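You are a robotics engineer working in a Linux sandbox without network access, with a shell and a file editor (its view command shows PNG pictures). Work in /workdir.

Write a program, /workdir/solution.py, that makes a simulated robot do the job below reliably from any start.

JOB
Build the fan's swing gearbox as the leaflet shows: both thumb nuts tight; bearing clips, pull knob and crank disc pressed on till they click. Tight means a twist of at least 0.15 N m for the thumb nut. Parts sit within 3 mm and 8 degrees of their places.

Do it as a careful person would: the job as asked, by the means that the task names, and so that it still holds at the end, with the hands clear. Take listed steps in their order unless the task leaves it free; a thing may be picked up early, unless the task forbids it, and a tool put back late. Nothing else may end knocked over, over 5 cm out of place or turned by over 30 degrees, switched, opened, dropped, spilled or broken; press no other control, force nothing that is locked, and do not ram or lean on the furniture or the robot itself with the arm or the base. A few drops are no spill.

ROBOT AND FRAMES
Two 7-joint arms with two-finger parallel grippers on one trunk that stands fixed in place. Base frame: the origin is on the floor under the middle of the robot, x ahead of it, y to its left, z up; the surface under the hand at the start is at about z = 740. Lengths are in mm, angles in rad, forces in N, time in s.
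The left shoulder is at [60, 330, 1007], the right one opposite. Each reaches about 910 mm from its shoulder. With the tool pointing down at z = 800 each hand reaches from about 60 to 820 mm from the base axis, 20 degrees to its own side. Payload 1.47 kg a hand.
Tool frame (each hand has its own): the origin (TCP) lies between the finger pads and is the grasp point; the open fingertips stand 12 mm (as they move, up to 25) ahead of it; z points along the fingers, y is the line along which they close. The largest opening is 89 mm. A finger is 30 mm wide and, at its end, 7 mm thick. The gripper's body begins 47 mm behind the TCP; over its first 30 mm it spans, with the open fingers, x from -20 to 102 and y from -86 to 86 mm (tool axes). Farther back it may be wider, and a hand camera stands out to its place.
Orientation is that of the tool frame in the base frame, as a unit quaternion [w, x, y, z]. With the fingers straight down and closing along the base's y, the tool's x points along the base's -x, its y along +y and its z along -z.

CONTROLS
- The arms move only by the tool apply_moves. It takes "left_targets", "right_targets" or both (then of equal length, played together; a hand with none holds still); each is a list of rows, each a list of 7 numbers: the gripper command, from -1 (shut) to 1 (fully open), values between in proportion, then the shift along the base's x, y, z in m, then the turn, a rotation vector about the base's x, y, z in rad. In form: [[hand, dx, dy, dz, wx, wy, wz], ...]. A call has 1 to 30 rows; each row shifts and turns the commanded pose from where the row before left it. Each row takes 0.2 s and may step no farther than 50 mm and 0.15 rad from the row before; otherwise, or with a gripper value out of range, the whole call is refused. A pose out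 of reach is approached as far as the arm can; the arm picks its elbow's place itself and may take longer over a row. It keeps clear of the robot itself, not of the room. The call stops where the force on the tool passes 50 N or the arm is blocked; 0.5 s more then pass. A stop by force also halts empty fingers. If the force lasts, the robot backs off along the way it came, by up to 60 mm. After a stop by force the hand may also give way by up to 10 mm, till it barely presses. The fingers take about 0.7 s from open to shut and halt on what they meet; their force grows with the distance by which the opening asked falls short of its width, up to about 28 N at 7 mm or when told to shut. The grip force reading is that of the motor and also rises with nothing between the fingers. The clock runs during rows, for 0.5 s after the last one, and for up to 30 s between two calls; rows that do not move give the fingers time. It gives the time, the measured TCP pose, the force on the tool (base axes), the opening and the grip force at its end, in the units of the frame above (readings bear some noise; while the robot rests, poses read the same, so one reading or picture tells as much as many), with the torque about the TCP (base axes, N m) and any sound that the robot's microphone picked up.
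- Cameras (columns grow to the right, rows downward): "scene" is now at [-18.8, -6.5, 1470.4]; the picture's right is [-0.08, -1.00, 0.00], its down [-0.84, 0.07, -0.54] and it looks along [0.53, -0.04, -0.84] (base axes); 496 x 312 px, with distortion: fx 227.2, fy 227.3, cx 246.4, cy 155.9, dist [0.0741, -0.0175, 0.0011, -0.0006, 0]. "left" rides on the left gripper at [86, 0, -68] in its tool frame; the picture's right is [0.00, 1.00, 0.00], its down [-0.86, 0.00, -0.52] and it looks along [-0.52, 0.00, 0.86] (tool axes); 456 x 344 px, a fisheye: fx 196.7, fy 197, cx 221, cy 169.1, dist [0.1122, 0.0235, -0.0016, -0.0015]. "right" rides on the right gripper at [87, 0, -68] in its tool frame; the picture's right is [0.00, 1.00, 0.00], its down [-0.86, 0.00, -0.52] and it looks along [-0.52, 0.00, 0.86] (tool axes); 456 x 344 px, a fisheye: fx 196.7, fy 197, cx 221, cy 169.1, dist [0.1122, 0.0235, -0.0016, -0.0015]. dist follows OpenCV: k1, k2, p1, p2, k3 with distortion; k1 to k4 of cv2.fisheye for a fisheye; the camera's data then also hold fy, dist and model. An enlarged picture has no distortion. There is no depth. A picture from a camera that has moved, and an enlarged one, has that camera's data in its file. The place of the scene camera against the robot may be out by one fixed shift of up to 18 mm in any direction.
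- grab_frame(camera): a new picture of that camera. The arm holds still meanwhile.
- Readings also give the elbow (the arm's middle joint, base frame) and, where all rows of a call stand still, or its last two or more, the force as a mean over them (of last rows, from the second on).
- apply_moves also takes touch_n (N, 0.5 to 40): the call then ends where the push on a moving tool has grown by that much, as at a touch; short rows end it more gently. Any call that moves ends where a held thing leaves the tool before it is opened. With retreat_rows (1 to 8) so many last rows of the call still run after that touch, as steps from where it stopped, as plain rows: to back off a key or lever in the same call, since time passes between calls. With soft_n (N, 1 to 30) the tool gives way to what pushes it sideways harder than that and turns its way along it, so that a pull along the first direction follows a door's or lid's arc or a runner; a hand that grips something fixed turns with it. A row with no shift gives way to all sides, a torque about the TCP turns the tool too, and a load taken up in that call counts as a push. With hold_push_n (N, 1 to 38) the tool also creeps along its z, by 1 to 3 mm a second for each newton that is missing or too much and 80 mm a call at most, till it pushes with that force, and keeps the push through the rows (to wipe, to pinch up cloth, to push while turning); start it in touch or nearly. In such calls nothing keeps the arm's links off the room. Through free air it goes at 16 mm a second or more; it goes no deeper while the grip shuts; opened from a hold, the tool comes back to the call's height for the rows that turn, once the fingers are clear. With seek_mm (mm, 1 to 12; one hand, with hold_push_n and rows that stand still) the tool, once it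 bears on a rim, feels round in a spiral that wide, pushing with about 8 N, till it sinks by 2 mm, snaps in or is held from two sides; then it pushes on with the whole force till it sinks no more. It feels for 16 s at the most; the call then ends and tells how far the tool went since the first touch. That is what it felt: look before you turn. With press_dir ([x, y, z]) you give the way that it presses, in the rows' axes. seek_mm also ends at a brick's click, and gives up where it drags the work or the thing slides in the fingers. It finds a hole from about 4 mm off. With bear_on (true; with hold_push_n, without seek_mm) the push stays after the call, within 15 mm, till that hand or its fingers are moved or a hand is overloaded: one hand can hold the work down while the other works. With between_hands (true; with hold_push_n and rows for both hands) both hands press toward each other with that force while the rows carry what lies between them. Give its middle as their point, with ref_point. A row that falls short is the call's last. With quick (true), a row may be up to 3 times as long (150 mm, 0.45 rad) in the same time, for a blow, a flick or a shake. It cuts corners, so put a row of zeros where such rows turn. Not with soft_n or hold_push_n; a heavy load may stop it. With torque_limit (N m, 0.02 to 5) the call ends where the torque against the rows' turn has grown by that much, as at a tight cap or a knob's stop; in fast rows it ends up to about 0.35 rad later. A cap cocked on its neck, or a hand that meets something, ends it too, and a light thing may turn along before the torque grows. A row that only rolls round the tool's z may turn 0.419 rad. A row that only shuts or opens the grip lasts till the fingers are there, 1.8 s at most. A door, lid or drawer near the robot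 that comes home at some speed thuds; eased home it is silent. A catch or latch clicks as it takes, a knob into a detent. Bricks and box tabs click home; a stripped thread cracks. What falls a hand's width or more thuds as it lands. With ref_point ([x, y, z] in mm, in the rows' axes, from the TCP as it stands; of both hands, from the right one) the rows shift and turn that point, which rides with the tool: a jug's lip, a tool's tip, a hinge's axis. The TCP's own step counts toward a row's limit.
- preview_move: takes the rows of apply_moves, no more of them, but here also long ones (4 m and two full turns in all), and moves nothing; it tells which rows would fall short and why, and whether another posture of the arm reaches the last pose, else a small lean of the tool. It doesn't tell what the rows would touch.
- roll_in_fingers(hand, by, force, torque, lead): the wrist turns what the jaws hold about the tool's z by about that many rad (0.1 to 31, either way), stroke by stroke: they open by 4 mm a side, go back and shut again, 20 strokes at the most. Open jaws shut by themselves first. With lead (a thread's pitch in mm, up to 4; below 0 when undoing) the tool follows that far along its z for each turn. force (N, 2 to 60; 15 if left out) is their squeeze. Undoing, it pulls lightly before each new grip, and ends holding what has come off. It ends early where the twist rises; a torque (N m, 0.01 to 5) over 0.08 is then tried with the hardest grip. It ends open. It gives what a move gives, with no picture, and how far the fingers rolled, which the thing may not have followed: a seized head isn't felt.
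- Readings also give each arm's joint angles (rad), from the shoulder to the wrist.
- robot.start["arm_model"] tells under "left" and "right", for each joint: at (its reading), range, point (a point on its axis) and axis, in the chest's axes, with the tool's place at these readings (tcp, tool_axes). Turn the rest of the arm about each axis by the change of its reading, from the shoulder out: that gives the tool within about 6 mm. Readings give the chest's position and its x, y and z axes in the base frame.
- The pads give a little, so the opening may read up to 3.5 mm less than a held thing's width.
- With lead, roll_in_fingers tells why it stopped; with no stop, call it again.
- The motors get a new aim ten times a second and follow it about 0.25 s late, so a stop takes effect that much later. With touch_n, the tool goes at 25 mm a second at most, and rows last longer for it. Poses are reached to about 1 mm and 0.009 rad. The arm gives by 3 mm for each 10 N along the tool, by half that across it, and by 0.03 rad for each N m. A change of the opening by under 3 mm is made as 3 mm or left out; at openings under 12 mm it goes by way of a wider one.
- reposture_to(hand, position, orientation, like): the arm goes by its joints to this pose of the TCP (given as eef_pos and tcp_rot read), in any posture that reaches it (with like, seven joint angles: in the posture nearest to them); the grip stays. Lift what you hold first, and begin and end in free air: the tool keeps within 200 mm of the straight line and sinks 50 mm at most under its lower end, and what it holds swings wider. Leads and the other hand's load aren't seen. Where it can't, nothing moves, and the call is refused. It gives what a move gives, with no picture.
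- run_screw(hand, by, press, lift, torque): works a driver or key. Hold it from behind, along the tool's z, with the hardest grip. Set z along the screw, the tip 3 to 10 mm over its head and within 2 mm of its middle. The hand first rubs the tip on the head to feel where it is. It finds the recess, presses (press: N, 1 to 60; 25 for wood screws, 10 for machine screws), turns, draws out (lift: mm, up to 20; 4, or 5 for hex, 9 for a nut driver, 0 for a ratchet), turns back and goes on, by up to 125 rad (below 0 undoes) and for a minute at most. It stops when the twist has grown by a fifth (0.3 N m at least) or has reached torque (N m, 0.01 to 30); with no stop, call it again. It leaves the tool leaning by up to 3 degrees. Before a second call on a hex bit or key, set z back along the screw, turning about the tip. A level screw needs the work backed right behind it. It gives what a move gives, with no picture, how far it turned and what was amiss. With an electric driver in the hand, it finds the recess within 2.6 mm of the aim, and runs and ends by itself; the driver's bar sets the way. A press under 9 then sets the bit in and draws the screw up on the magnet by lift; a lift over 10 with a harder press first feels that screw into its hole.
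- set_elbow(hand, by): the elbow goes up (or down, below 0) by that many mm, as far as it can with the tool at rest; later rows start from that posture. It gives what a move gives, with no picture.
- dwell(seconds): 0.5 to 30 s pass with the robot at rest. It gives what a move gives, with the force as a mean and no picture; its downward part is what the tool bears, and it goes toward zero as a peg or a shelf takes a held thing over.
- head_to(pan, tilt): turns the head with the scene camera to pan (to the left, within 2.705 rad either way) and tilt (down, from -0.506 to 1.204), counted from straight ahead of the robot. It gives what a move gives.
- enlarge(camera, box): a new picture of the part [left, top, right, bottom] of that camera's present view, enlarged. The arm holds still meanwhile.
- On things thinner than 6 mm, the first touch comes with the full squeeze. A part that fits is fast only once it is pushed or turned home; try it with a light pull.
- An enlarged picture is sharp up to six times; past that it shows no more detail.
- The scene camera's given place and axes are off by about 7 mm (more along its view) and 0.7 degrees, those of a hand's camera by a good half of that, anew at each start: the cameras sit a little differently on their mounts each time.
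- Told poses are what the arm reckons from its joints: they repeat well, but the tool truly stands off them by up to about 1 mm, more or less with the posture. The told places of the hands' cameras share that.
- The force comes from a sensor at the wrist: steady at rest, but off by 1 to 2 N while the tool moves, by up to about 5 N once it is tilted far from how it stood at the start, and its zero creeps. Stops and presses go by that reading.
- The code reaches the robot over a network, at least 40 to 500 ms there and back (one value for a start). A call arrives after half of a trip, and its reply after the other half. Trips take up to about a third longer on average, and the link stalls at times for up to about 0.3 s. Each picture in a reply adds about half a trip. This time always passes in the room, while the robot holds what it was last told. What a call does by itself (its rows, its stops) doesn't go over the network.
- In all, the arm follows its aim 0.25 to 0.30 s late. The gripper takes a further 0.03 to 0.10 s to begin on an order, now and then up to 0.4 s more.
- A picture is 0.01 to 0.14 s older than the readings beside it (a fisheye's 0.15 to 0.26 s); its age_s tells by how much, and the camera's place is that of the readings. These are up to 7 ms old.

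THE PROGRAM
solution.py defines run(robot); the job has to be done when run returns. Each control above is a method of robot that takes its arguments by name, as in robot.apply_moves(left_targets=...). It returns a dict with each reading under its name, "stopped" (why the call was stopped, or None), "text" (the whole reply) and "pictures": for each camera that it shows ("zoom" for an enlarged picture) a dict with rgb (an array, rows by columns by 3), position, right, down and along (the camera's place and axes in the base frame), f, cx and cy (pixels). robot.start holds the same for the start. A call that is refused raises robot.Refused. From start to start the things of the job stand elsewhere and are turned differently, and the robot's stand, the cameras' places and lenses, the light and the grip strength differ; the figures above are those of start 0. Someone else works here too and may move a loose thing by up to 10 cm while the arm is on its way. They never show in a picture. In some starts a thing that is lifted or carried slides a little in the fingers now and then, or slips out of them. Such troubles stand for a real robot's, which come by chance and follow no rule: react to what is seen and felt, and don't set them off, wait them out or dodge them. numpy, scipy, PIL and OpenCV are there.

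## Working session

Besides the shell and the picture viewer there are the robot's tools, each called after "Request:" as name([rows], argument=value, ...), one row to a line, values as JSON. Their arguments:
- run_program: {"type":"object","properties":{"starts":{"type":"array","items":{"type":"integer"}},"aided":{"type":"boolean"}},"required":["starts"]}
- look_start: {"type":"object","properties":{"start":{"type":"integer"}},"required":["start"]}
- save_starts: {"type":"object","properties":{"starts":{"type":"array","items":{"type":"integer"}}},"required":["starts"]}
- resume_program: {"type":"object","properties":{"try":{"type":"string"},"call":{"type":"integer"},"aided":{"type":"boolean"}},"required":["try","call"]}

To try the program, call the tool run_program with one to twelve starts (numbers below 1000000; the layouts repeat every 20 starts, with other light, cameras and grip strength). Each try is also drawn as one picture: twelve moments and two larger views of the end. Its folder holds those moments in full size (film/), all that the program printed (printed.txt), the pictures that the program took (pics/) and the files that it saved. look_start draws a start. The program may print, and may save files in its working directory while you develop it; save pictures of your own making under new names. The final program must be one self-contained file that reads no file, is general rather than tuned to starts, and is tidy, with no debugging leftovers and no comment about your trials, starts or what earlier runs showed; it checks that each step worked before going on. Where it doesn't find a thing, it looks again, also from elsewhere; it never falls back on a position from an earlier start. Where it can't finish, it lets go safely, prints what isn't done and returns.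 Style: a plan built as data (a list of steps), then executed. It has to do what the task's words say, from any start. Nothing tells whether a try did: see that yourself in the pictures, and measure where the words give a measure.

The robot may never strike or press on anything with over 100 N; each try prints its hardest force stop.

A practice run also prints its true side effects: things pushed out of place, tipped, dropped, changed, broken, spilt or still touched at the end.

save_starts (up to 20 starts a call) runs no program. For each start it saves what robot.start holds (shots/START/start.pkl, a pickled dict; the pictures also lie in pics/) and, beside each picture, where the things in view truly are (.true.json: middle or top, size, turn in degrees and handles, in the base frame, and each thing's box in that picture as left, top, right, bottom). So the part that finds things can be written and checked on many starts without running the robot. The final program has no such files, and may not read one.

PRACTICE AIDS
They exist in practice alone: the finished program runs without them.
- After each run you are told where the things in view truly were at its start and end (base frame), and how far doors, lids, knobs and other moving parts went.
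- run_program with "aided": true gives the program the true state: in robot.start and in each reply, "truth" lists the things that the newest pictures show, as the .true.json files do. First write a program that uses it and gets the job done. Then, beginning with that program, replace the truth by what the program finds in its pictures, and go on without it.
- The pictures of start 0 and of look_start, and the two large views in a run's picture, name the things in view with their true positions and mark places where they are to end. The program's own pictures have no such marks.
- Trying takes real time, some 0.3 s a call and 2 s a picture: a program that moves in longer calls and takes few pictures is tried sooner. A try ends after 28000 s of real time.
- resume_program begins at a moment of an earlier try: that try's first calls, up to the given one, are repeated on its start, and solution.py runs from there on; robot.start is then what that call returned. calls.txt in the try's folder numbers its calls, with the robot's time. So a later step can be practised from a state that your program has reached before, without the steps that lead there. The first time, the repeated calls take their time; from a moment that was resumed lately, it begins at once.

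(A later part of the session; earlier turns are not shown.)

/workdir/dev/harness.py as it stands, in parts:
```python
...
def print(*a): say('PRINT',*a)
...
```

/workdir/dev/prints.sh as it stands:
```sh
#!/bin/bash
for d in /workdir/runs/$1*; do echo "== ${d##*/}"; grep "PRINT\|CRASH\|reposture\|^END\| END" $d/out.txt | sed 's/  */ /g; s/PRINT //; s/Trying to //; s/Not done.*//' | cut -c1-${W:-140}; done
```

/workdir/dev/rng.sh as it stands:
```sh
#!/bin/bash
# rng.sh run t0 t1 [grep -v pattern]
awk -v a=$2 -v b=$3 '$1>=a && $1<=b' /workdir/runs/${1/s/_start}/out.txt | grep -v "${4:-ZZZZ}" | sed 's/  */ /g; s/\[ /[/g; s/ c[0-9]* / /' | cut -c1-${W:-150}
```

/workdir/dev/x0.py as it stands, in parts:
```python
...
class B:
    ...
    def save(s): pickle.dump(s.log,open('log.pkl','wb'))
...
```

Request:
run_program(starts=[140,141,147,148,153,156,157,159], aided=true)

```text
start 140: the program ran to its end; ended at 1159 s after 522 calls; force stops 0; side effects: none; picture: runs/027_start140/film.png
truly, at the start (base frame, mm): steel worm middle [498.0, 210.0, 753.0], turned -137.0 degrees; long steel axle middle [562.0, 209.0, 775.0], turned -90.0 degrees; long steel axle middle [562.0, 165.0, 775.0], turned -90.0 degrees; white worm wheel middle [298.0, -33.0, 756.0], turned 173.0 degrees; yellow double gear middle [418.0, 13.0, 760.0], turned 26.0 degrees; gear spacer middle [418.0, 80.0, 756.0], turned -167.0 degrees; large red gear middle [352.0, -195.0, 757.0], turned -90.0 degrees; clutch sleeve middle [271.0, 23.0, 749.0], turned -90.0 degrees; gear cover middle [464.0, -275.0, 761.0], turned -8.0 degrees; bearing clip middle [412.0, -119.0, 752.0], turned -126.0 degrees; bearing clip middle [513.0, 323.0, 752.0], turned -143.0 degrees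; thumb nut middle [640.0, -142.0, 746.0], turned -89.0 degrees; thumb nut middle [552.0, -36.0, 754.0], turned 124.0 degrees; pull knob middle [324.0, -102.0, 758.0], turned -137.0 degrees; crank disc middle [571.0, -134.0, 757.0], turned -93.0 degrees; gear case middle [487.0, -50.0, 774.0], turned -90.0 degrees
truly, at the end (base frame, mm): steel worm middle [498.0, 210.0, 753.0], turned -137.0 degrees; long steel axle middle [485.0, -76.0, 777.0], turned -6.0 degrees; long steel axle middle [485.0, -25.0, 777.0], turned -23.0 degrees; white worm wheel middle [298.0, -33.0, 756.0], turned 173.0 degrees; yellow double gear middle [418.0, 13.0, 760.0], turned 26.0 degrees; gear spacer middle [418.0, 80.0, 756.0], turned -167.0 degrees; large red gear middle [352.0, -195.0, 757.0], turned -90.0 degrees; clutch sleeve middle [271.0, 24.0, 749.0], turned -93.0 degrees; gear cover middle [485.0, -51.0, 776.0], turned 90.0 degrees; bearing clip middle [412.0, -119.0, 752.0], turned -126.0 degrees; bearing clip middle [513.0, 323.0, 752.0], turned -143.0 degrees; thumb nut middle [485.0, -122.0, 795.0], turned 172.0 degrees; thumb nut middle [485.0, 20.0, 795.0], turned -60.0 degrees; pull knob middle [485.0, -25.0, 804.0], turned 139.0 degrees; crank disc middle [485.0, -76.0, 798.0], turned -90.0 degrees; white plug middle [543.0, 525.0, 746.0], turned 90.0 degrees

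start 141: the program ran to its end; ended at 1225 s after 521 calls; force stops 0; side effects: none; picture: runs/027_start141/film.png
truly, at the start (base frame, mm): steel worm middle [446.0, 81.0, 753.0], turned -109.0 degrees; long steel axle middle [612.0, 309.0, 775.0], turned -90.0 degrees; short brass axle middle [612.0, 221.0, 765.0], turned -90.0 degrees; long steel axle middle [612.0, 265.0, 775.0], turned -90.0 degrees; white worm wheel middle [632.0, 32.0, 756.0], turned 45.0 degrees; yellow double gear middle [692.0, 166.0, 752.0], turned -18.0 degrees; gear spacer middle [432.0, 423.0, 756.0], turned -83.0 degrees; large red gear middle [402.0, -95.0, 757.0], turned -90.0 degrees; clutch sleeve middle [313.0, 16.0, 747.0], turned -85.0 degrees; gear cover middle [587.0, -175.0, 761.0], turned -90.0 degrees; bearing clip middle [668.0, 309.0, 752.0], turned 151.0 degrees; bearing clip middle [352.0, 201.0, 752.0], turned -146.0 degrees; thumb nut middle [644.0, -146.0, 754.0], turned 168.0 degrees; thumb nut middle [320.0, -289.0, 750.0], turned 69.0 degrees; pull knob middle [456.0, -211.0, 758.0], turned -102.0 degrees; crank disc middle [514.0, -98.0, 757.0], turned 89.0 degrees
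truly, at the end (base frame, mm): steel worm middle [446.0, 81.0, 753.0], turned -109.0 degrees; long steel axle middle [535.0, 25.0, 777.0], turned 97.0 degrees; white worm wheel middle [632.0, 32.0, 756.0], turned 45.0 degrees; yellow double gear middle [692.0, 166.0, 752.0], turned -18.0 degrees; gear spacer middle [432.0, 423.0, 756.0], turned -83.0 degrees; large red gear middle [402.0, -95.0, 757.0], turned -90.0 degrees; clutch sleeve middle [313.0, 16.0, 747.0], turned -85.0 degrees; gear cover middle [534.0, 49.0, 776.0], turned 91.0 degrees; bearing clip middle [668.0, 309.0, 752.0], turned 151.0 degrees; bearing clip middle [352.0, 201.0, 752.0], turned -146.0 degrees; thumb nut middle [533.0, 121.0, 795.0], turned 24.0 degrees; thumb nut middle [536.0, -21.0, 795.0], turned 22.0 degrees; pull knob middle [534.0, 75.0, 804.0], turned -48.0 degrees; crank disc middle [535.0, 24.0, 798.0], turned -89.0 degrees; purple plug middle [593.0, 541.0, 746.0], turned 90.0 degrees; red plug middle [593.0, 583.0, 746.0], turned 90.0 degrees

start 147: the program ran to its end; ended at 745 s after 339 calls; force stops 0; side effects: none; picture: runs/027_start147/film.png
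truly, at the start (base frame, mm): steel worm middle [714.0, -4.0, 753.0], turned -176.0 degrees; long steel axle middle [712.0, 309.0, 775.0], turned -90.0 degrees; short brass axle middle [712.0, 221.0, 765.0], turned -90.0 degrees; long steel axle middle [712.0, 265.0, 775.0], turned -90.0 degrees; white worm wheel middle [413.0, 43.0, 753.0], turned -164.0 degrees; yellow double gear middle [431.0, 227.0, 760.0], turned 103.0 degrees; gear spacer middle [701.0, 176.0, 756.0], turned 54.0 degrees; large red gear middle [502.0, -95.0, 757.0], turned -90.0 degrees; clutch sleeve middle [728.0, -46.0, 752.0], turned -91.0 degrees; gear cover middle [626.0, -263.0, 761.0], turned 77.0 degrees; bearing clip middle [501.0, 148.0, 752.0], turned -117.0 degrees; bearing clip middle [498.0, 66.0, 752.0], turned -61.0 degrees; thumb nut middle [473.0, -234.0, 754.0], turned 118.0 degrees; thumb nut middle [759.0, -87.0, 754.0], turned -34.0 degrees; pull knob middle [424.0, -166.0, 758.0], turned -146.0 degrees; crank disc middle [538.0, -337.0, 757.0], turned -53.0 degrees
truly, at the end (base frame, mm): steel worm middle [714.0, -4.0, 753.0], turned -176.0 degrees; long steel axle middle [637.0, 25.0, 777.0], turned 90.0 degrees; long steel axle middle [637.0, 76.0, 777.0], turned 90.0 degrees; white worm wheel middle [413.0, 43.0, 753.0], turned -164.0 degrees; yellow double gear middle [431.0, 227.0, 760.0], turned 103.0 degrees; gear spacer middle [701.0, 176.0, 756.0], turned 54.0 degrees; large red gear middle [502.0, -95.0, 757.0], turned -90.0 degrees; clutch sleeve middle [728.0, -46.0, 752.0], turned -91.0 degrees; gear cover middle [637.0, 50.0, 776.0], turned 90.0 degrees; bearing clip middle [501.0, 148.0, 752.0], turned -117.0 degrees; bearing clip middle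 [498.0, 66.0, 752.0], turned -61.0 degrees; thumb nut middle [473.0, -234.0, 754.0], turned 118.0 degrees; thumb nut middle [759.0, -87.0, 754.0], turned -34.0 degrees; pull knob middle [424.0, -168.0, 758.0], turned -73.0 degrees; crank disc middle [538.0, -337.0, 757.0], turned -53.0 degrees; purple plug middle [693.0, 541.0, 746.0], turned 90.0 degrees

start 148: the program ran to its end; ended at 1343 s after 566 calls; force stops 0; side effects: none; picture: runs/027_start148/film.png
truly, at the start (base frame, mm): steel worm middle [551.0, 1.0, 753.0], turned -87.0 degrees; long steel axle middle [512.0, 259.0, 775.0], turned -90.0 degrees; long steel axle middle [512.0, 215.0, 775.0], turned -90.0 degrees; white worm wheel middle [349.0, 272.0, 756.0], turned -99.0 degrees; yellow double gear middle [258.0, 36.0, 760.0], turned -136.0 degrees; gear spacer middle [573.0, 137.0, 756.0], turned -37.0 degrees; large red gear middle [302.0, -145.0, 757.0], turned -90.0 degrees; clutch sleeve middle [319.0, -55.0, 752.0], turned 57.0 degrees; gear cover middle [356.0, -302.0, 761.0], turned 8.0 degrees; bearing clip middle [454.0, 376.0, 752.0], turned -10.0 degrees; bearing clip middle [542.0, 92.0, 752.0], turned -78.0 degrees; thumb nut middle [568.0, -205.0, 754.0], turned 65.0 degrees; thumb nut middle [458.0, 113.0, 754.0], turned 34.0 degrees; pull knob middle [267.0, -213.0, 758.0], turned -108.0 degrees; crank disc middle [223.0, -263.0, 756.0], turned 128.0 degrees; gear case middle [437.0, 0.0, 774.0], turned -90.0 degrees
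truly, at the end (base frame, mm): steel worm middle [551.0, 1.0, 753.0], turned -87.0 degrees; long steel axle middle [433.0, -24.0, 777.0], turned 40.0 degrees; white worm wheel middle [349.0, 272.0, 756.0], turned -99.0 degrees; yellow double gear middle [258.0, 36.0, 760.0], turned -136.0 degrees; gear spacer middle [573.0, 137.0, 756.0], turned -37.0 degrees; large red gear middle [302.0, -145.0, 757.0], turned -90.0 degrees; clutch sleeve middle [319.0, -55.0, 752.0], turned 57.0 degrees; gear cover middle [434.0, 2.0, 776.0], turned 88.0 degrees; bearing clip middle [454.0, 376.0, 752.0], turned -10.0 degrees; bearing clip middle [542.0, 92.0, 752.0], turned -78.0 degrees; thumb nut middle [431.0, -70.0, 795.0], turned -86.0 degrees; thumb nut middle [437.0, 72.0, 795.0], turned 100.0 degrees; pull knob middle [435.0, 27.0, 804.0], turned -21.0 degrees; crank disc middle [433.0, -24.0, 798.0], turned -92.0 degrees; white plug middle [493.0, 575.0, 746.0], turned 90.0 degrees; red plug middle [493.0, 533.0, 746.0], turned 90.0 degrees

start 153: the program ran to its end; ended at 1290 s after 567 calls; force stops 0; side effects: none; picture: runs/027_start153/film.png
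truly, at the start (base frame, mm): steel worm middle [577.0, 382.0, 753.0], turned 52.0 degrees; long steel axle middle [662.0, 259.0, 775.0], turned -90.0 degrees; long steel axle middle [662.0, 215.0, 775.0], turned -90.0 degrees; white worm wheel middle [448.0, 356.0, 756.0], turned -95.0 degrees; yellow double gear middle [517.0, -7.0, 760.0], turned 123.0 degrees; gear spacer middle [383.0, 191.0, 756.0], turned 114.0 degrees; large red gear middle [452.0, -145.0, 757.0], turned -90.0 degrees; clutch sleeve middle [694.0, -27.0, 752.0], turned -36.0 degrees; gear cover middle [577.0, -304.0, 761.0], turned 47.0 degrees; bearing clip middle [651.0, 344.0, 752.0], turned 74.0 degrees; bearing clip middle [600.0, 116.0, 752.0], turned -116.0 degrees; thumb nut middle [466.0, 75.0, 754.0], turned 65.0 degrees; thumb nut middle [726.0, -232.0, 754.0], turned -137.0 degrees; pull knob middle [354.0, -106.0, 755.0], turned 164.0 degrees; crank disc middle [505.0, -174.0, 757.0], turned -67.0 degrees; blue work board middle [552.0, 0.0, 750.0], turned -90.0 degrees
truly, at the end (base frame, mm): steel worm middle [577.0, 382.0, 753.0], turned 52.0 degrees; long steel axle middle [584.0, -22.0, 777.0], turned -97.0 degrees; long steel axle middle [587.0, 29.0, 777.0], turned 39.0 degrees; white worm wheel middle [448.0, 356.0, 756.0], turned -95.0 degrees; yellow double gear middle [517.0, -7.0, 760.0], turned 123.0 degrees; gear spacer middle [383.0, 191.0, 756.0], turned 114.0 degrees; large red gear middle [452.0, -145.0, 757.0], turned -90.0 degrees; clutch sleeve middle [694.0, -27.0, 752.0], turned -36.0 degrees; gear cover middle [586.0, 4.0, 776.0], turned -94.0 degrees; bearing clip middle [651.0, 344.0, 752.0], turned 74.0 degrees; bearing clip middle [600.0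, 116.0, 752.0], turned -116.0 degrees; thumb nut middle [590.0, 74.0, 795.0], turned 5.0 degrees; thumb nut middle [581.0, -68.0, 795.0], turned 75.0 degrees; pull knob middle [587.0, 29.0, 804.0], turned -113.0 degrees; crank disc middle [584.0, -22.0, 798.0], turned -93.0 degrees; white plug middle [643.0, 575.0, 746.0], turned 90.0 degrees

start 156: the program ran to its end; ended at 1200 s after 514 calls; force stops 0; side effects: none; picture: runs/027_start156/film.png
truly, at the start (base frame, mm): steel worm middle [658.0, -31.0, 753.0], turned -107.0 degrees; long steel axle middle [612.0, 309.0, 775.0], turned -90.0 degrees; long steel axle middle [612.0, 265.0, 775.0], turned -90.0 degrees; white worm wheel middle [490.0, 421.0, 756.0], turned -40.0 degrees; yellow double gear middle [356.0, 261.0, 760.0], turned -30.0 degrees; gear spacer middle [392.0, 89.0, 756.0], turned 102.0 degrees; large red gear middle [402.0, -95.0, 757.0], turned -90.0 degrees; clutch sleeve middle [459.0, -337.0, 752.0], turned 125.0 degrees; gear cover middle [556.0, -142.0, 761.0], turned 88.0 degrees; bearing clip middle [466.0, 298.0, 752.0], turned 17.0 degrees; thumb nut middle [450.0, 87.0, 754.0], turned 151.0 degrees; thumb nut middle [665.0, -154.0, 754.0], turned 146.0 degrees; pull knob middle [309.0, -105.0, 750.0], turned 148.0 degrees; crank disc middle [321.0, -290.0, 755.0], turned -48.0 degrees; blue work board middle [502.0, 50.0, 750.0], turned -90.0 degrees; gear case middle [537.0, 50.0, 774.0], turned -90.0 degrees
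truly, at the end (base frame, mm): steel worm middle [658.0, -31.0, 753.0], turned -107.0 degrees; long steel axle middle [529.0, 26.0, 777.0], turned -143.0 degrees; white worm wheel middle [490.0, 421.0, 756.0], turned -40.0 degrees; yellow double gear middle [356.0, 261.0, 760.0], turned -30.0 degrees; gear spacer middle [392.0, 89.0, 756.0], turned 102.0 degrees; large red gear middle [402.0, -95.0, 757.0], turned -90.0 degrees; clutch sleeve middle [459.0, -337.0, 752.0], turned 125.0 degrees; gear cover middle [530.0, 51.0, 776.0], turned -95.0 degrees; bearing clip middle [466.0, 298.0, 752.0], turned 17.0 degrees; thumb nut middle [536.0, 122.0, 795.0], turned 61.0 degrees; thumb nut middle [525.0, -20.0, 795.0], turned -174.0 degrees; pull knob middle [532.0, 77.0, 804.0], turned -88.0 degrees; crank disc middle [529.0, 26.0, 798.0], turned -96.0 degrees; purple plug middle [593.0, 541.0, 746.0], turned 90.0 degrees; red plug middle [593.0, 583.0, 746.0], turned 90.0 degrees; white plug middle [593.0, 625.0, 746.0], turned 90.0 degrees

start 157: the program ran to its end; ended at 1260 s after 502 calls; force stops 0; side effects: none; picture: runs/027_start157/film.png
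truly, at the start (base frame, mm): steel worm middle [380.0, 36.0, 753.0], turned -112.0 degrees; long steel axle middle [612.0, 159.0, 775.0], turned -90.0 degrees; long steel axle middle [612.0, 115.0, 775.0], turned -90.0 degrees; white worm wheel middle [481.0, 203.0, 756.0], turned -105.0 degrees; yellow double gear middle [444.0, -123.0, 760.0], turned 30.0 degrees; gear spacer middle [311.0, 95.0, 746.0], turned -87.0 degrees; large red gear middle [402.0, -245.0, 757.0], turned -90.0 degrees; clutch sleeve middle [510.0, -277.0, 752.0], turned 170.0 degrees; gear cover middle [622.0, -298.0, 761.0], turned -18.0 degrees; bearing clip middle [574.0, 218.0, 752.0], turned -52.0 degrees; bearing clip middle [411.0, 203.0, 752.0], turned -109.0 degrees; thumb nut middle [366.0, -437.0, 754.0], turned -4.0 degrees; thumb nut middle [560.0, -207.0, 754.0], turned 12.0 degrees; pull knob middle [695.0, -207.0, 750.0], turned -30.0 degrees; crank disc middle [633.0, -196.0, 757.0], turned 118.0 degrees; blue work board middle [502.0, -100.0, 750.0], turned -90.0 degrees
truly, at the end (base frame, mm): steel worm middle [380.0, 36.0, 753.0], turned -112.0 degrees; long steel axle middle [529.0, -124.0, 777.0], turned 83.0 degrees; long steel axle middle [532.0, -73.0, 777.0], turned 75.0 degrees; white worm wheel middle [481.0, 203.0, 756.0], turned -105.0 degrees; yellow double gear middle [444.0, -123.0, 760.0], turned 30.0 degrees; gear spacer middle [311.0, 95.0, 746.0], turned -87.0 degrees; large red gear middle [402.0, -245.0, 757.0], turned -90.0 degrees; clutch sleeve middle [510.0, -277.0, 752.0], turned 170.0 degrees; gear cover middle [530.0, -98.0, 776.0], turned 86.0 degrees; bearing clip middle [574.0, 218.0, 752.0], turned -52.0 degrees; bearing clip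 middle [411.0, 203.0, 752.0], turned -109.0 degrees; thumb nut middle [526.0, -169.0, 795.0], turned -162.0 degrees; thumb nut middle [535.0, -27.0, 795.0], turned -177.0 degrees; pull knob middle [532.0, -73.0, 804.0], turned -14.0 degrees; crank disc middle [529.0, -123.0, 798.0], turned -94.0 degrees; white plug middle [593.0, 475.0, 746.0], turned 90.0 degrees

start 159: the program ran to its end; ended at 596 s after 279 calls; force stops 0; side effects: none; picture: runs/027_start159/film.png
truly, at the start (base frame, mm): steel worm middle [507.0, 22.0, 753.0], turned 109.0 degrees; long steel axle middle [712.0, 259.0, 775.0], turned -90.0 degrees; long steel axle middle [712.0, 215.0, 775.0], turned -90.0 degrees; white worm wheel middle [499.0, 350.0, 756.0], turned -164.0 degrees; yellow double gear middle [452.0, 116.0, 760.0], turned 65.0 degrees; gear spacer middle [582.0, 193.0, 756.0], turned 173.0 degrees; large red gear middle [502.0, -145.0, 757.0], turned -90.0 degrees; clutch sleeve middle [453.0, -327.0, 752.0], turned -115.0 degrees; gear cover middle [765.0, -69.0, 761.0], turned -100.0 degrees; bearing clip middle [646.0, 338.0, 752.0], turned -116.0 degrees; bearing clip middle [510.0, -37.0, 752.0], turned -49.0 degrees; thumb nut middle [413.0, -24.0, 746.0], turned 104.0 degrees; thumb nut middle [414.0, -208.0, 746.0], turned 7.0 degrees; pull knob middle [549.0, -234.0, 758.0], turned 0.0 degrees; crank disc middle [637.0, -154.0, 757.0], turned -44.0 degrees; blue work board middle [602.0, 0.0, 750.0], turned -90.0 degrees
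truly, at the end (base frame, mm): steel worm middle [507.0, 22.0, 753.0], turned 109.0 degrees; long steel axle middle [637.0, 26.0, 777.0], turned 101.0 degrees; white worm wheel middle [499.0, 350.0, 756.0], turned -164.0 degrees; yellow double gear middle [452.0, 116.0, 760.0], turned 65.0 degrees; gear spacer middle [582.0, 193.0, 756.0], turned 173.0 degrees; large red gear middle [502.0, -145.0, 757.0], turned -90.0 degrees; clutch sleeve middle [453.0, -327.0, 752.0], turned -115.0 degrees; gear cover middle [765.0, -69.0, 761.0], turned -100.0 degrees; bearing clip middle [646.0, 338.0, 752.0], turned -116.0 degrees; bearing clip middle [510.0, -37.0, 752.0], turned -49.0 degrees; thumb nut middle [413.0, -24.0, 746.0], turned 104.0 degrees; thumb nut middle [414.0, -208.0, 746.0], turned 7.0 degrees; pull knob middle [549.0, -232.0, 758.0], turned 90.0 degrees; crank disc middle [637.0, -154.0, 757.0], turned -44.0 degrees; white plug middle [693.0, 575.0, 746.0], turned 90.0 degrees; red plug middle [693.0, 533.0, 746.0], turned 90.0 degrees
```

```bash
cd /workdir && dev/prints.sh 027 | cut -c1-220; grep -h "ROLL" runs/027_start140/out.txt runs/027_start156/out.txt | cut -c1-520; cat /tmp/loc26.txt | grep -c .; grep BAD /tmp/loc26.txt
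```

```text
== 027_start140
 705 c316 v101 tighten the first thumb nut: the thumb nut is not tight yet.
 934 c388 v119 tighten the second thumb nut: the thumb nut is not tight yet.
1004 c416 v126 put on the pull knob: the pull knob is not where it was.
1159 c522 v151 END real 1697 cpu 175
== 027_start141
 768 c334 v101 tighten the first thumb nut: the thumb nut is not tight yet.
1010 c405 v119 tighten the second thumb nut: the thumb nut is not tight yet.
1225 c521 v146 END real 1731 cpu 161
== 027_start147
 661 c307 v96 put on the first thumb nut: there is no way to grip the thumb nut.
 678 c314 v99 put on the first thumb nut: there is no way to grip the thumb nut.
 694 c321 v102 put on the first thumb nut: there is no way to grip the thumb nut.
 711 c328 v105 put on the first thumb nut: there is no way to grip the thumb nut.
 728 c335 v108 put on the first thumb nut: there is no way to grip the thumb nut.
 728 c335 v108 Stopped: 5 attempts to put on the first thumb nut failed. 
 745 c339 v108 END real 959 cpu 180
== 027_start148
 799 c338 v101 tighten the first thumb nut: the thumb nut is not tight yet.
1040 c414 v119 tighten the second thumb nut: the thumb nut is not tight yet.
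1206 c499 v136 reposture_to left aim [ 380. 280. 1060.] yaw 12 tilt -0 is [ 212. -248.8 901.6] yaw 12 tilt 0 [-1.52 -0.52 2.75 1.57 0.21 1.1
1226 c509 v136 put on the crank disc: the left hand does not get to its goal.
1343 c566 v148 END real 1868 cpu 179
== 027_start153
 279 c125 v40 reposture_to right aim [ 380. -280. 1060.] yaw 75 tilt -0 is [ 379.5 -280.1 1059.8] yaw 75 tilt 0 [-1.35 -1.15 0.82 2.19 0.76 
 767 c342 v101 tighten the first thumb nut: the thumb nut is not tight yet.
1004 c418 v119 tighten the second thumb nut: the thumb nut is not tight yet.
1290 c567 v152 END real 1874 cpu 162
== 027_start156
 726 c316 v101 tighten the first thumb nut: the thumb nut is not tight yet.
 793 c342 v107 put on the second thumb nut: the thumb nut is not where it was.
 976 c396 v123 tighten the second thumb nut: the thumb nut is not tight yet.
1200 c514 v150 END real 1632 cpu 140
== 027_start157
 780 c311 v101 tighten the first thumb nut: the thumb nut is not tight yet.
1024 c379 v119 tighten the second thumb nut: the thumb nut is not tight yet.
1260 c502 v146 END real 1785 cpu 155
== 027_start159
 503 c240 v83 put on the cover: there is no way to grip the gear cover.
 529 c252 v86 put on the cover: there is no way to grip the gear cover.
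 549 c261 v89 put on the cover: there is no way to grip the gear cover.
 564 c268 v92 put on the cover: there is no way to grip the gear cover.
 580 c275 v95 put on the cover: there is no way to grip the gear cover.
 580 c275 v95 Stopped: 5 attempts to put on the cover failed. 
 596 c279 v95 END real 841 cpu 149
 652 c310 v99 ROLL {'hand': 'left', 'by': 31, 'force': 20, 'torque': 0.19, 'lead': 1} ['fingers rolled: 21.118', 'strokes: 7'] [-0.12, -0.05, 0.0] [486.8, 20.8, 819.5]
 700 c311 v99 ROLL {'hand': 'left', 'by': 12, 'force': 20, 'torque': 0.19, 'lead': 1} ['fingers rolled: 12.008', 'strokes: 5'] [-0.09, -0.09, 0.0] [486.0, 20.8, 818.0]
 744 c330 v104 ROLL {'hand': 'left', 'by': 31, 'force': 20, 'torque': 0.19, 'lead': 1} ['fingers rolled: 4.573', 'strokes: 3', 'stopped: the twist at the wrist rose to the torque asked for'] [-0.08, -0.09, 0.01] [485.1, 20.8, 817.6]
 881 c382 v117 ROLL {'hand': 'right', 'by': 31, 'force': 20, 'torque': 0.19, 'lead': 1} ['fingers rolled: 19.548', 'strokes: 7'] [-0.05, 0.04, 0.03] [485.4, -121.5, 820.4]
 928 c383 v117 ROLL {'hand': 'right', 'by': 12, 'force': 20, 'torque': 0.19, 'lead': 1} ['fingers rolled: 12.008', 'strokes: 5'] [-0.09, 0.05, 0.03] [484.9, -120.9, 818.3]
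 986 c405 v122 ROLL {'hand': 'right', 'by': 31, 'force': 20, 'torque': 0.19, 'lead': 1} ['fingers rolled: 6.493', 'strokes: 4', 'stopped: the twist at the wrist rose to the torque asked for'] [-0.02, 0.13, 0.03] [484.8, -122.4, 816.6]
 672 c310 v99 ROLL {'hand': 'left', 'by': 31, 'force': 20, 'torque': 0.19, 'lead': 1} ['fingers rolled: 21.118', 'strokes: 7'] [-0.03, 0.0, 0.0] [536.6, 121.3, 817.5]
 720 c311 v99 ROLL {'hand': 'left', 'by': 12, 'force': 20, 'torque': 0.19, 'lead': 1} ['fingers rolled: 12.008', 'strokes: 5'] [0.02, 0.02, 0.0] [535.4, 121.3, 814.7]
 768 c330 v104 ROLL {'hand': 'left', 'by': 31, 'force': 20, 'torque': 0.19, 'lead': 1} ['fingers rolled: 4.555', 'strokes: 3', 'stopped: the twist at the wrist rose to the torque asked for'] [0.0, 0.04, 0.0] [535.4, 121.0, 817.0]
 921 c388 v121 ROLL {'hand': 'right', 'by': 31, 'force': 20, 'torque': 0.19, 'lead': 1} ['fingers rolled: 20.071', 'strokes: 7'] [0.0, 0.0, 0.01] [527.6, -21.0, 819.1]
 968 c389 v121 ROLL {'hand': 'right', 'by': 12, 'force': 20, 'torque': 0.19, 'lead': 1} ['fingers rolled: 12.008', 'strokes: 5'] [-0.03, 0.02, 0.0] [526.7, -21.8, 816.6]
1029 c412 v126 ROLL {'hand': 'right', 'by': 31, 'force': 20, 'torque': 0.19, 'lead': 1} ['fingers rolled: 5.725', 'strokes: 4', 'stopped: the twist at the wrist rose to the torque asked for'] [-0.05, -0.01, 0.01] [524.6, -20.0, 817.7]
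66
6t121 39 white worm wheel d 1 [-1.4  1.2  0.5] lean 0/0 [  0.64   0.6  565.5 ] 12.8 4s BAD
```

```bash
cd /workdir && ls runs/027_start156/film | tail -4; python3 -c "
from PIL import Image
im=Image.open('runs/027_start156/film.png'); print(im.size)
w,h=im.size; im.crop((0,int(h*0.5),w,h)).save('pics/m.png')"; dev/rng.sh 027s156 560 790 | cut -c1-190
```

```text
08_673s.png
09_856s.png
10_1029s.png
11_1200s.png
(1280, 1000)
 561 v90 opening 21.2 asked 15
 564 v91 load [-0.6 -0.2 -0.6] pitch -0.0 [0.78 0.89 100.19] err [-0. -0.2 -0.3]
 564 v91 goal [537.1 121.1 824.4] yaw 60 tilt 0 lean 0 0.0s
 568 v92 track glance gearbox at [537.6 50.6 775.9] lean 0 yaw -90.0 err [0.7 0.5 0.5] ev [0.89 0.98 544.14] moved [0.49 -0.02 -0.01]
 574 v93 load [-0.1 -0. -0.1] pitch -0.0 [0.71 0.89 100.46] err [0.9 0. -0.1]
 576 v93 feel free part [-70.8 0.7 64.3] low 57.9 miss [0.7 -0. -0.1] F [0.4 0.1 -0.6]
 576 v94 track glance gearbox at [537.1 50.3 775.9] lean 0 yaw -90.1 err [0.1 0.2 0.5] ev [0.76 0.95 1914.81] moved [-0.53 -0.26 -0.01]
 576 v95 load [-0. 0.1 -0. ] pitch -0.0 [0.68 0.88 99.61] err [0.2 0.4 -0.7]
 581 v95 feel TOUCH part [-71.1 0.2 52.9] low 46.4 miss [0.2 0.2 1.8] F [0.6 0.3 0. ]
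 590 v97 track measure gearbox at [537.5 50.5 775.8] lean 0 yaw -90.0 err [0.5 0.4 0.4] ev [0.58 0.8 753.94] moved [0.4 0.14 -0.09]
 590 v97 track measure gearbox at [537.5 51.2 775.8] lean 0 yaw -90.1 err [0.5 0.4 0.4] ev [0.53 0.77 924.61] moved [0.35 0.14 -0.09]
 590 v97 MEASURE thumb nut True miss [0.1 0.1 6.2] ang 0.5 ev [0.71 0.79 299.51] err [0.6 0.3 0.2]
 590 v97 STEP tighten the first thumb nut real 808 cpu 113
 602 v98 track glance gearbox at [537.2 50.9 777.9] lean 0 yaw -90.0 err [0.2 0.2 0.5] ev [0.75 0.85 995.95] moved [-0.28 -0.23 0.02]
 607 v99 track glance gearbox at [537.2 51.2 777.9] lean 0 yaw -90.1 err [0.2 0.4 0.5] ev [0.75 0.79 962.57] moved [0.01 0.22 -0.01]
 611 v99 feel free tips [-70.5 0. 49.9] miss [-0.1 -0.4 0. ] F [0.3 -0.1 -0.3]
 672 v99 ROLL {'hand': 'left', 'by': 31, 'force': 20, 'torque': 0.19, 'lead': 1} ['fingers rolled: 21.118', 'strokes: 7'] [-0.03, 0.0, 0.0] [536.6, 12
 720 v99 ROLL {'hand': 'left', 'by': 12, 'force': 20, 'torque': 0.19, 'lead': 1} ['fingers rolled: 12.008', 'strokes: 5'] [0.02, 0.02, 0.0] [535.4, 12
 726 v101 track measure gearbox at [536.6 50.7 775.9] lean 0 yaw -89.7 err [0.6 -0.3 0.5] ev [0.63 0.67 1572.97] moved [-0.68 0.28 -0.02]
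 726 v101 track measure gearbox at [536.5 51.5 776. ] lean 0 yaw -89.7 err [0.5 -0.3 0.6] ev [0.65 0.6 1786.74] moved [-0.77 0.28 0.07]
 726 v101 MEASURE thumb nut True miss [0.1 -0.8 2. ] ang 0.4 ev [0.71 0.83 300.27] err [-0.6 -0.4 1.2]
 726 v101 PRINT Trying to tighten the first thumb nut: the thumb nut is not tight yet.
 731 v102 track review gearbox at [536.6 51.7 776. ] lean 0 yaw -89.7 err ? ev [0.68 0.62 1748.28] moved [0.12 0.23 0. ]
 731 v102 track review bearing clip at [690.8 247.9 744.3] lean 90 yaw 25.7 err [0.8 -0.1 0.3] ev [0.7 0.86 144.86] moved [0.16 0.43 0. ]
 731 v102 track review short brass axle at [612.3 221.6 765. ] lean 0 yaw -77.0 err [0.3 0.6 -0. ] ev [0.52 0.66 79.86] moved [0.04 0.32 0. ]
 731 v102 track review steel worm at [658.8 -30.9 752.9] lean 0 yaw 74.0 err [0.8 0.1 -0.1] ev [0.45 0.63 188.76] moved [0.57 -0.2 0. ]
 733 v102 opening 32.5 asked 31
 745 v103 track glance gearbox at [535.9 51.4 775.9] lean 0 yaw -89.8 err [-0.1 -0.4 0.5] ev [0.74 0.89 989.3 ] moved [-0.71 -0.26 -0.03]
 748 v104 track glance gearbox at [536.2 52. 775.9] lean 0 yaw -89.7 err [0.2 0.2 0.4] ev [0.71 0.82 992.28] moved [0.31 0.58 -0.02]
 751 v104 feel free tips [-70.9 -0.3 44.5] miss [-0.4 -0.1 -1.3] F [0.1 0. -0.4]
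 768 v104 STOPPED roll_in_fingers the twist at the wrist rose to the torque asked for
 768 v104 ROLL {'hand': 'left', 'by': 31, 'force': 20, 'torque': 0.19, 'lead': 1} ['fingers rolled: 4.555', 'strokes: 3', 'stopped: the twist at the w
 774 v106 track measure gearbox at [534.8 51.2 776. ] lean 0 yaw -91.2 err [-0.2 0.2 0.6] ev [0.66 0.83 1030. ] moved [-1.38 -0.05 0.13]
 774 v106 track measure gearbox at [534.8 51.9 776.1] lean 0 yaw -91.3 err [-0.2 0.1 0.6] ev [0.71 0.76 1206.21] moved [-1.41 -0.08 0.2 ]
 774 v106 MEASURE thumb nut True miss [0.4 -0.4 1.2] ang 0.7 ev [0.74 0.84 299.96] err [-0.1 -0.3 1.4]
 774 v106 STEP put on the second thumb nut real 1084 cpu 117
 774 v106 grasp thumb nut 1.10 right w22 o36 pitch -0 tip [0. 0. 4.3] tool [665.3 -153.5 777.2] yaw -180 tilt -0 0.4s
```

View /workdir/pics/m.png

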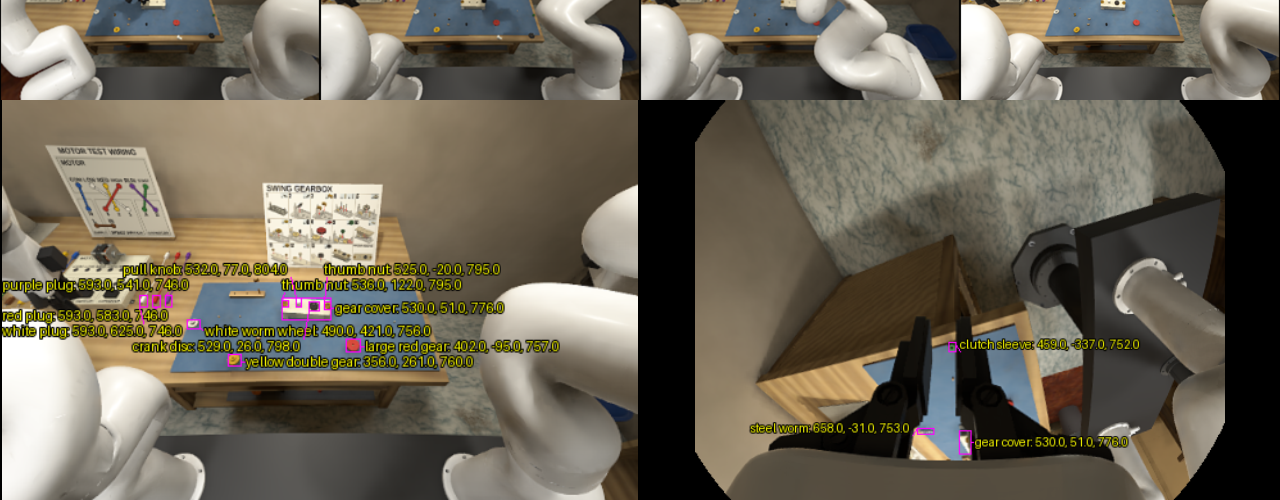

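```bash
cd /workdir && grep -h "set_elbow\|reposture" runs/027_start153/out.txt | head -6 | cut -c1-200; grep -h "set_elbow\|reposture\|grasp crank\|locate crank" runs/027_start148/out.txt | cut -c1-200; grep -c set_elbow runs/027*/out.txt; grep -h "MEASURE" runs/027*/out.txt | cut -c16-150 | sort | awk '{print}' | head -80
```

```text
 270 c117 v40 set_elbow right aim [ 357.6 -109.8  857.5] yaw 75 tilt -0 is [365.7 -79.7 857.8] yaw 75 tilt -0 [-1.03 -1.59  1.28  2.35  1.38  1.78  1.58] q7 2.47
 271 c119 v40 set_elbow right aim [ 357.6 -109.8  857.5] yaw 75 tilt -0 is [365.9 -80.5 858.1] yaw 75 tilt -0 [-1.03 -1.58  1.28  2.35  1.38  1.78  1.58] q7 2.47
 273 c121 v40 set_elbow right aim [ 357.6 -109.8  857.5] yaw 75 tilt -0 is [365.9 -80.4 858.1] yaw 75 tilt -0 [-1.03 -1.58  1.28  2.35  1.38  1.78  1.58] q7 2.47
 275 c123 v40 set_elbow right aim [ 357.6 -109.8  857.5] yaw 75 tilt -0 is [365.9 -80.4 858.1] yaw 75 tilt -0 [-1.03 -1.58  1.28  2.35  1.38  1.78  1.58] q7 2.47
 279 c125 v40 reposture_to right aim [ 380. -280. 1060.] yaw 75 tilt -0 is [ 379.5 -280.1 1059.8] yaw 75 tilt 0 [-1.35 -1.15  0.82  2.19  0.76  1.84  1.15] q7 2.00
 259 c113 v39   locate crank disc at [ 223.4 -262.8  755.9] lean 31 yaw -222.7 err [ 0.4  0.2 -0.1] ev [  0.73   0.7  475.78] merit 12.7 OK 50.6s
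1172 c481 v135  grasp crank disc 4.74 left w32 o46 pitch 30 tip [5.7 9.9 9.2] tool [ 213.1 -262.8  774.7] yaw 11 tilt -0 1.2s
1197 c491 v136 set_elbow left aim [ 211.7 -259.8  856.2] yaw 12 tilt -0 is [ 212.4 -248.4  855.6] yaw 12 tilt -0 [-1.15 -0.75  2.24  1.59  0.64  1.11 -2.  ] q7 -1.30
1199 c493 v136 set_elbow left aim [ 211.7 -259.8  856.2] yaw 12 tilt -0 is [ 211.5 -248.8  855.7] yaw 12 tilt 0 [-1.46 -0.58  2.68  1.63  0.3   0.99 -1.8 ] q7 -1.30
1201 c495 v136 set_elbow left aim [ 211.7 -259.8  856.2] yaw 12 tilt -0 is [ 211.7 -248.6  855.5] yaw 12 tilt 0 [-1.65 -0.55  2.92  1.64  0.14  0.96 -1.71] q7 -1.30
1203 c497 v136 set_elbow left aim [ 211.7 -259.8  856.2] yaw 12 tilt -0 is [ 211.7 -248.7  855.5] yaw 12 tilt 0 [-1.65 -0.55  2.92  1.64  0.14  0.96 -1.71] q7 -1.30
1206 c499 v136 reposture_to left aim [ 380.  280. 1060.] yaw 12 tilt -0 is [ 212.  -248.8  901.6] yaw 12 tilt 0 [-1.52 -0.52  2.75  1.57  0.21  1.1  -1.75] q7 -2.67
1219 c502 v136 set_elbow left aim [ 211.7 -259.8  856.2] yaw 12 tilt -0 is [ 214.1 -245.5  861.8] yaw 19 tilt 0 [ 0.67  0.68  0.81  1.62 -0.55  1.07 -1.16] q7 -1.30
1222 c504 v136 set_elbow left aim [ 211.7 -259.8  856.2] yaw 12 tilt -0 is [ 214.4 -245.6  861.6] yaw 20 tilt -0 [ 1.24  0.52  0.09  1.65 -0.06  0.97 -1.45] q7 -1.30
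1223 c506 v136 set_elbow left aim [ 211.7 -259.8  856.2] yaw 12 tilt -0 is [ 214.4 -245.6  861.7] yaw 20 tilt -0 [ 1.24  0.52  0.09  1.65 -0.06  0.97 -1.45] q7 -1.30
1225 c508 v136 set_elbow left aim [ 211.7 -259.8  856.2] yaw 12 tilt -0 is [ 214.4 -245.6  861.7] yaw 20 tilt -0 [ 1.24  0.52  0.09  1.65 -0.06  0.97 -1.45] q7 -1.30
1240 c514 v137  grasp crank disc 4.74 left w32 o46 pitch -30 tip [5.7 9.9 9.2] tool [ 212.1 -262.   774.7] yaw -168 tilt 0 0.8s
runs/027_start140/out.txt:0
runs/027_start141/out.txt:0
runs/027_start147/out.txt:0
runs/027_start148/out.txt:8
runs/027_start153/out.txt:4
runs/027_start156/out.txt:0
runs/027_start157/out.txt:0
runs/027_start159/out.txt:0
 MEASURE crank disc True miss [-0.1  0.1  1.3] ang 1.8 ev [  0.79   0.59 427.84] err [-0.1 -0.6  0.4]
 MEASURE crank disc True miss [-0.1 -0.4  1.3] ang 1.9 ev [  0.77   0.63 426.75] err [0.1 0.4 0.2]
 MEASURE crank disc True miss [-0.2  0.   1.4] ang 2.1 ev [  0.78   0.68 424.54] err [ 0.5 -0.1  0.7]
 MEASURE crank disc True miss [-0.2  0.1  0.6] ang 1.2 ev [  0.82   0.63 439.39] err [-0.4  0.5 -0.5]
 MEASURE crank disc True miss [0.1 0.  0.9] ang 1.0 ev [  0.79   0.72 432.43] err [-0.  -0.5 -0.1]
 MEASURE crank disc True miss [0.4 0.5 1.4] ang 1.5 ev [  0.77   0.64 435.28] err [ 0.8 -0.2 -0.1]
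 MEASURE pull knob True miss [ 0.2 -0.   1.4] ang 0.3 ev [  0.69   0.02 356.13] err [0.7 0.1 0.3]
 MEASURE pull knob True miss [-0.   0.1  1.7] ang 0.3 ev [  0.63   0.11 355.36] err [ 0.1 -0.4 -0.1]
 MEASURE pull knob True miss [-0.   0.4  1.4] ang 0.3 ev [  0.62   0.03 354.56] err [-0.2  0.6  0.3]
 MEASURE pull knob True miss [-0.1  0.2  1.1] ang 0.3 ev [  0.58   0.12 351.57] err [ 0.8 -0.5 -0.6]
 MEASURE pull knob True miss [-0.3  0.2  1.4] ang 0.5 ev [  0.64   0.16 351.52] err [-1.6 -0.3 -0.1]
 MEASURE pull knob True miss [0.1 0.1 1.1] ang 0.3 ev [  0.6    0.03 355.49] err [ 0.3  0.1 -0.7]
 MEASURE thumb nut True miss [ 0.1 -0.3  6. ] ang 0.2 ev [  0.76   0.81 300.92] err [0.1 1.1 0.2]
 MEASURE thumb nut True miss [ 0.1 -0.7  2. ] ang 0.2 ev [  0.68   0.85 299.3 ] err [-0.5  0.2  1.2]
 MEASURE thumb nut True miss [ 0.1 -0.8  2. ] ang 0.4 ev [  0.71   0.83 300.27] err [-0.6 -0.4  1.2]
 MEASURE thumb nut True miss [ 0.2 -0.2  0.7] ang 0.7 ev [  0.75   0.76 299.91] err [0.5 0.1 1.1]
 MEASURE thumb nut True miss [ 0.2 -0.3  0.5] ang 0.7 ev [  0.73   0.81 299.71] err [ 0.8 -0.7  0.9]
 MEASURE thumb nut True miss [ 0.2 -0.3  0.8] ang 1.4 ev [  0.69   0.85 299.22] err [-0.5  0.1  1.1]
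 MEASURE thumb nut True miss [ 0.2 -0.3  1.5] ang 1.6 ev [  0.68   0.85 302.62] err [0.3 0.1 0.3]
 MEASURE thumb nut True miss [ 0.2 -1.5  2.5] ang 0.5 ev [  0.72   0.84 300.07] err [-0.4  0.2  1.9]
 MEASURE thumb nut True miss [ 0.3 -0.1  1.8] ang 0.4 ev [  0.75   0.75 299.65] err [ 0.  -0.   1.4]
 MEASURE thumb nut True miss [ 0.4 -0.4  1.2] ang 0.7 ev [  0.74   0.84 299.96] err [-0.1 -0.3  1.4]
 MEASURE thumb nut True miss [ 0.4 -0.4  1.9] ang 1.6 ev [  0.71   0.8  301.6 ] err [-0.1  0.3  1.2]
 MEASURE thumb nut True miss [ 0.4 -0.5  2. ] ang 0.2 ev [  0.7    0.75 300.68] err [-0.4 -0.5  1.3]
 MEASURE thumb nut True miss [ 0.5 -0.3  1.8] ang 1.0 ev [  0.76   0.75 299.87] err [-0.  -0.2  1.4]
 MEASURE thumb nut True miss [ 0.5 -0.6  1.5] ang 1.5 ev [  0.74   0.78 301.02] err [0.1 0.8 1.3]
 MEASURE thumb nut True miss [-0.   0.5  0.6] ang 0.2 ev [  0.76   0.84 300.36] err [0.6 0.1 0.9]
 MEASURE thumb nut True miss [-0.1  0.1  0.7] ang 1.1 ev [  0.8    0.81 299.88] err [0.6 1.4 1. ]
 MEASURE thumb nut True miss [-0.1  0.2  0.1] ang 1.6 ev [  0.68   0.86 301.  ] err [0.8 0.7 0.2]
 MEASURE thumb nut True miss [-0.1  0.3  1. ] ang 0.7 ev [  0.76   0.81 298.77] err [0.3 0.2 0.2]
 MEASURE thumb nut True miss [-0.1 -0.2 -0.6] ang 0.9 ev [  0.78   0.8  300.04] err [-0.   0.5 -0.6]
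 MEASURE thumb nut True miss [-0.2 -0.5  6.6] ang 0.0 ev [  0.81   0.82 300.4 ] err [-0.4  0.1  0.8]
 MEASURE thumb nut True miss [-0.3  0.4  6.6] ang 0.5 ev [  0.75   0.86 301.35] err [-1.2 -0.4  0.3]
 MEASURE thumb nut True miss [-0.4 -0.   6.6] ang 0.5 ev [  0.7    0.85 299.76] err [ 0.3 -0.1  0.5]
 MEASURE thumb nut True miss [0.  0.1 0.3] ang 1.4 ev [  0.76   0.8  299.1 ] err [0.1 0.3 0.4]
 MEASURE thumb nut True miss [0.1 0.2 0.5] ang 0.5 ev [  0.79   0.55 300.38] err [0.7 0.6 0.7]
 MEASURE thumb nut True miss [0.1 0.2 0.8] ang 0.7 ev [  0.72   0.76 301.33] err [-1.6 -1.1  1.1]
 MEASURE thumb nut True miss [0.1 0.2 2.1] ang 0.9 ev [  0.74   0.75 300.48] err [-0.7 -1.   1.1]
 MEASURE thumb nut True miss [0.1 0.6 0.9] ang 0.9 ev [  0.76   0.69 300.89] err [ 0.4 -0.3  1.3]
 MEASURE thumb nut True miss [0.2 0.1 6. ] ang 0.3 ev [  0.76   0.83 298.93] err [ 0.3 -0.6  0.1]
 MEASURE thumb nut True miss [0.2 0.7 5.6] ang 0.2 ev [  0.76   0.84 301.98] err [ 0.6 -0.5 -0.3]
 MEASURE thumb nut True miss [0.4 0.2 1.4] ang 1.8 ev [  0.75   0.82 302.46] err [ 0.2 -0.5  0.7]
MEASURE gear cover True miss [ 0.1 -0.   0.2] ang 0.1 ev [   0.79    0.9  1130.37] err [ 0.4 -0.2 -0.4]
MEASURE gear cover True miss [-0.  -0.   0.3] ang 0.3 ev [   0.81    0.87 1786.59] err [ 0.4  0.1 -0. ]
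MEASURE gear cover True miss [-0.1 -0.   0.3] ang 0.2 ev [   0.85    0.95 1134.31] err [ 0.2  0.7 -0.4]
MEASURE gear cover True miss [-0.2  0.1  0.2] ang 0.2 ev [   0.83    0.91 1124.28] err [ 0.2 -0.2 -0.3]
MEASURE gear cover True miss [-0.3  0.1  0.1] ang 0.3 ev [   0.89    0.93 1122.18] err [ 0.3  0.7 -0.5]
MEASURE gear cover True miss [-0.8 -0.1  0.4] ang 0.4 ev [   0.7     0.85 1118.93] err [-1.  -0.2  0.2]
MEASURE gear cover True miss [0.1 0.1 0.2] ang 0.4 ev [   0.87    0.94 1125.29] err [ 0.1 -0.2 -0.4]
MEASURE long steel axle True miss [ 0.   0.  -0.2] ang 0.1 ev [  0.77  -0.07 165.45] err [ 0.2 -0.1 -0.3]
MEASURE long steel axle True miss [ 0.  -0.   0.1] ang 0.5 ev [  0.78  -0.11 172.58] err [-0.1 -0.2  0.2]
MEASURE long steel axle True miss [ 0.  0. -0.] ang 0.4 ev [  0.76  -0.04 166.41] err [ 0.2 -0.   0.3]
MEASURE long steel axle True miss [ 0.1  0.1 -0.2] ang 0.1 ev [  0.79  -0.07 167.3 ] err [ 0.4  0.  -0.3]
MEASURE long steel axle True miss [ 0.1  0.1 -0.4] ang 0.4 ev [  0.76  -0.06 167.17] err [ 0.3 -0.2 -0.5]
MEASURE long steel axle True miss [ 0.1  0.1 -0.5] ang 0.6 ev [  0.76  -0.1  172.53] err [-0.5 -0.6 -0.5]
MEASURE long steel axle True miss [ 0.1 -0.1 -0. ] ang 0.2 ev [  0.76  -0.05 163.92] err [1.  0.8 0. ]
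MEASURE long steel axle True miss [ 0.1 -0.1 -0.2] ang 0.4 ev [  0.73  -0.02 165.25] err [0.3 0.1 0.1]
MEASURE long steel axle True miss [ 0.1 -0.2 -0. ] ang 0.3 ev [  0.68  -0.03 165.33] err [ 0.2 -0.4  0.2]
MEASURE long steel axle True miss [ 0.2  0.2 -0.2] ang 0.1 ev [  0.73  -0.03 164.1 ] err [ 0.6 -0.1 -0.1]
MEASURE long steel axle True miss [ 0.2 -0.1 -0. ] ang 0.1 ev [  0.69   0.18 162.34] err [ 0.7  0.7 -0.4]
MEASURE long steel axle True miss [ 0.3  0.  -0.1] ang 0.2 ev [  0.87   0.16 164.97] err [ 0.2 -0.2 -0.5]
MEASURE long steel axle True miss [-0.   0.  -0.1] ang 0.2 ev [  0.74  -0.05 165.79] err [ 0.  -0.6 -0.1]
MEASURE long steel axle True miss [-0.   0.2  0.3] ang 0.9 ev [  0.71  -0.07 164.95] err [ 0.1 -0.5  0.4]
MEASURE long steel axle True miss [-0.1  0.2  0.3] ang 0.6 ev [  0.72  -0.09 163.49] err [ 0.4 -0.   0.3]
MEASURE long steel axle True miss [0. 0. 0.] ang 0.3 ev [  0.77  -0.06 165.47] err [ 0.8 -0.6  0.2]
MEASURE thumb nut True miss [-0.1 -0.2  6.6] ang 0.4 ev [  0.71   0.85 300.15] err [0.2 0.7 0.4]
MEASURE thumb nut True miss [-0.1 -0.4  6.8] ang 0.1 ev [  0.68   0.83 298.6 ] err [-0.2  0.2  0.9]
MEASURE thumb nut True miss [-0.1 -0.6  6.6] ang 0.4 ev [  0.77   0.72 299.97] err [ 0.  -0.1  0.9]
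MEASURE thumb nut True miss [-0.3  0.1  6.3] ang 1.3 ev [  0.72   0.78 298.99] err [ 0.5 -0.5  0.4]
MEASURE thumb nut True miss [0.  0.  6.6] ang 0.3 ev [  0.76   0.77 298.86] err [-0.3  1.2  0.8]
MEASURE thumb nut True miss [0.1 0.1 6.2] ang 0.5 ev [  0.71   0.79 299.51] err [0.6 0.3 0.2]
```

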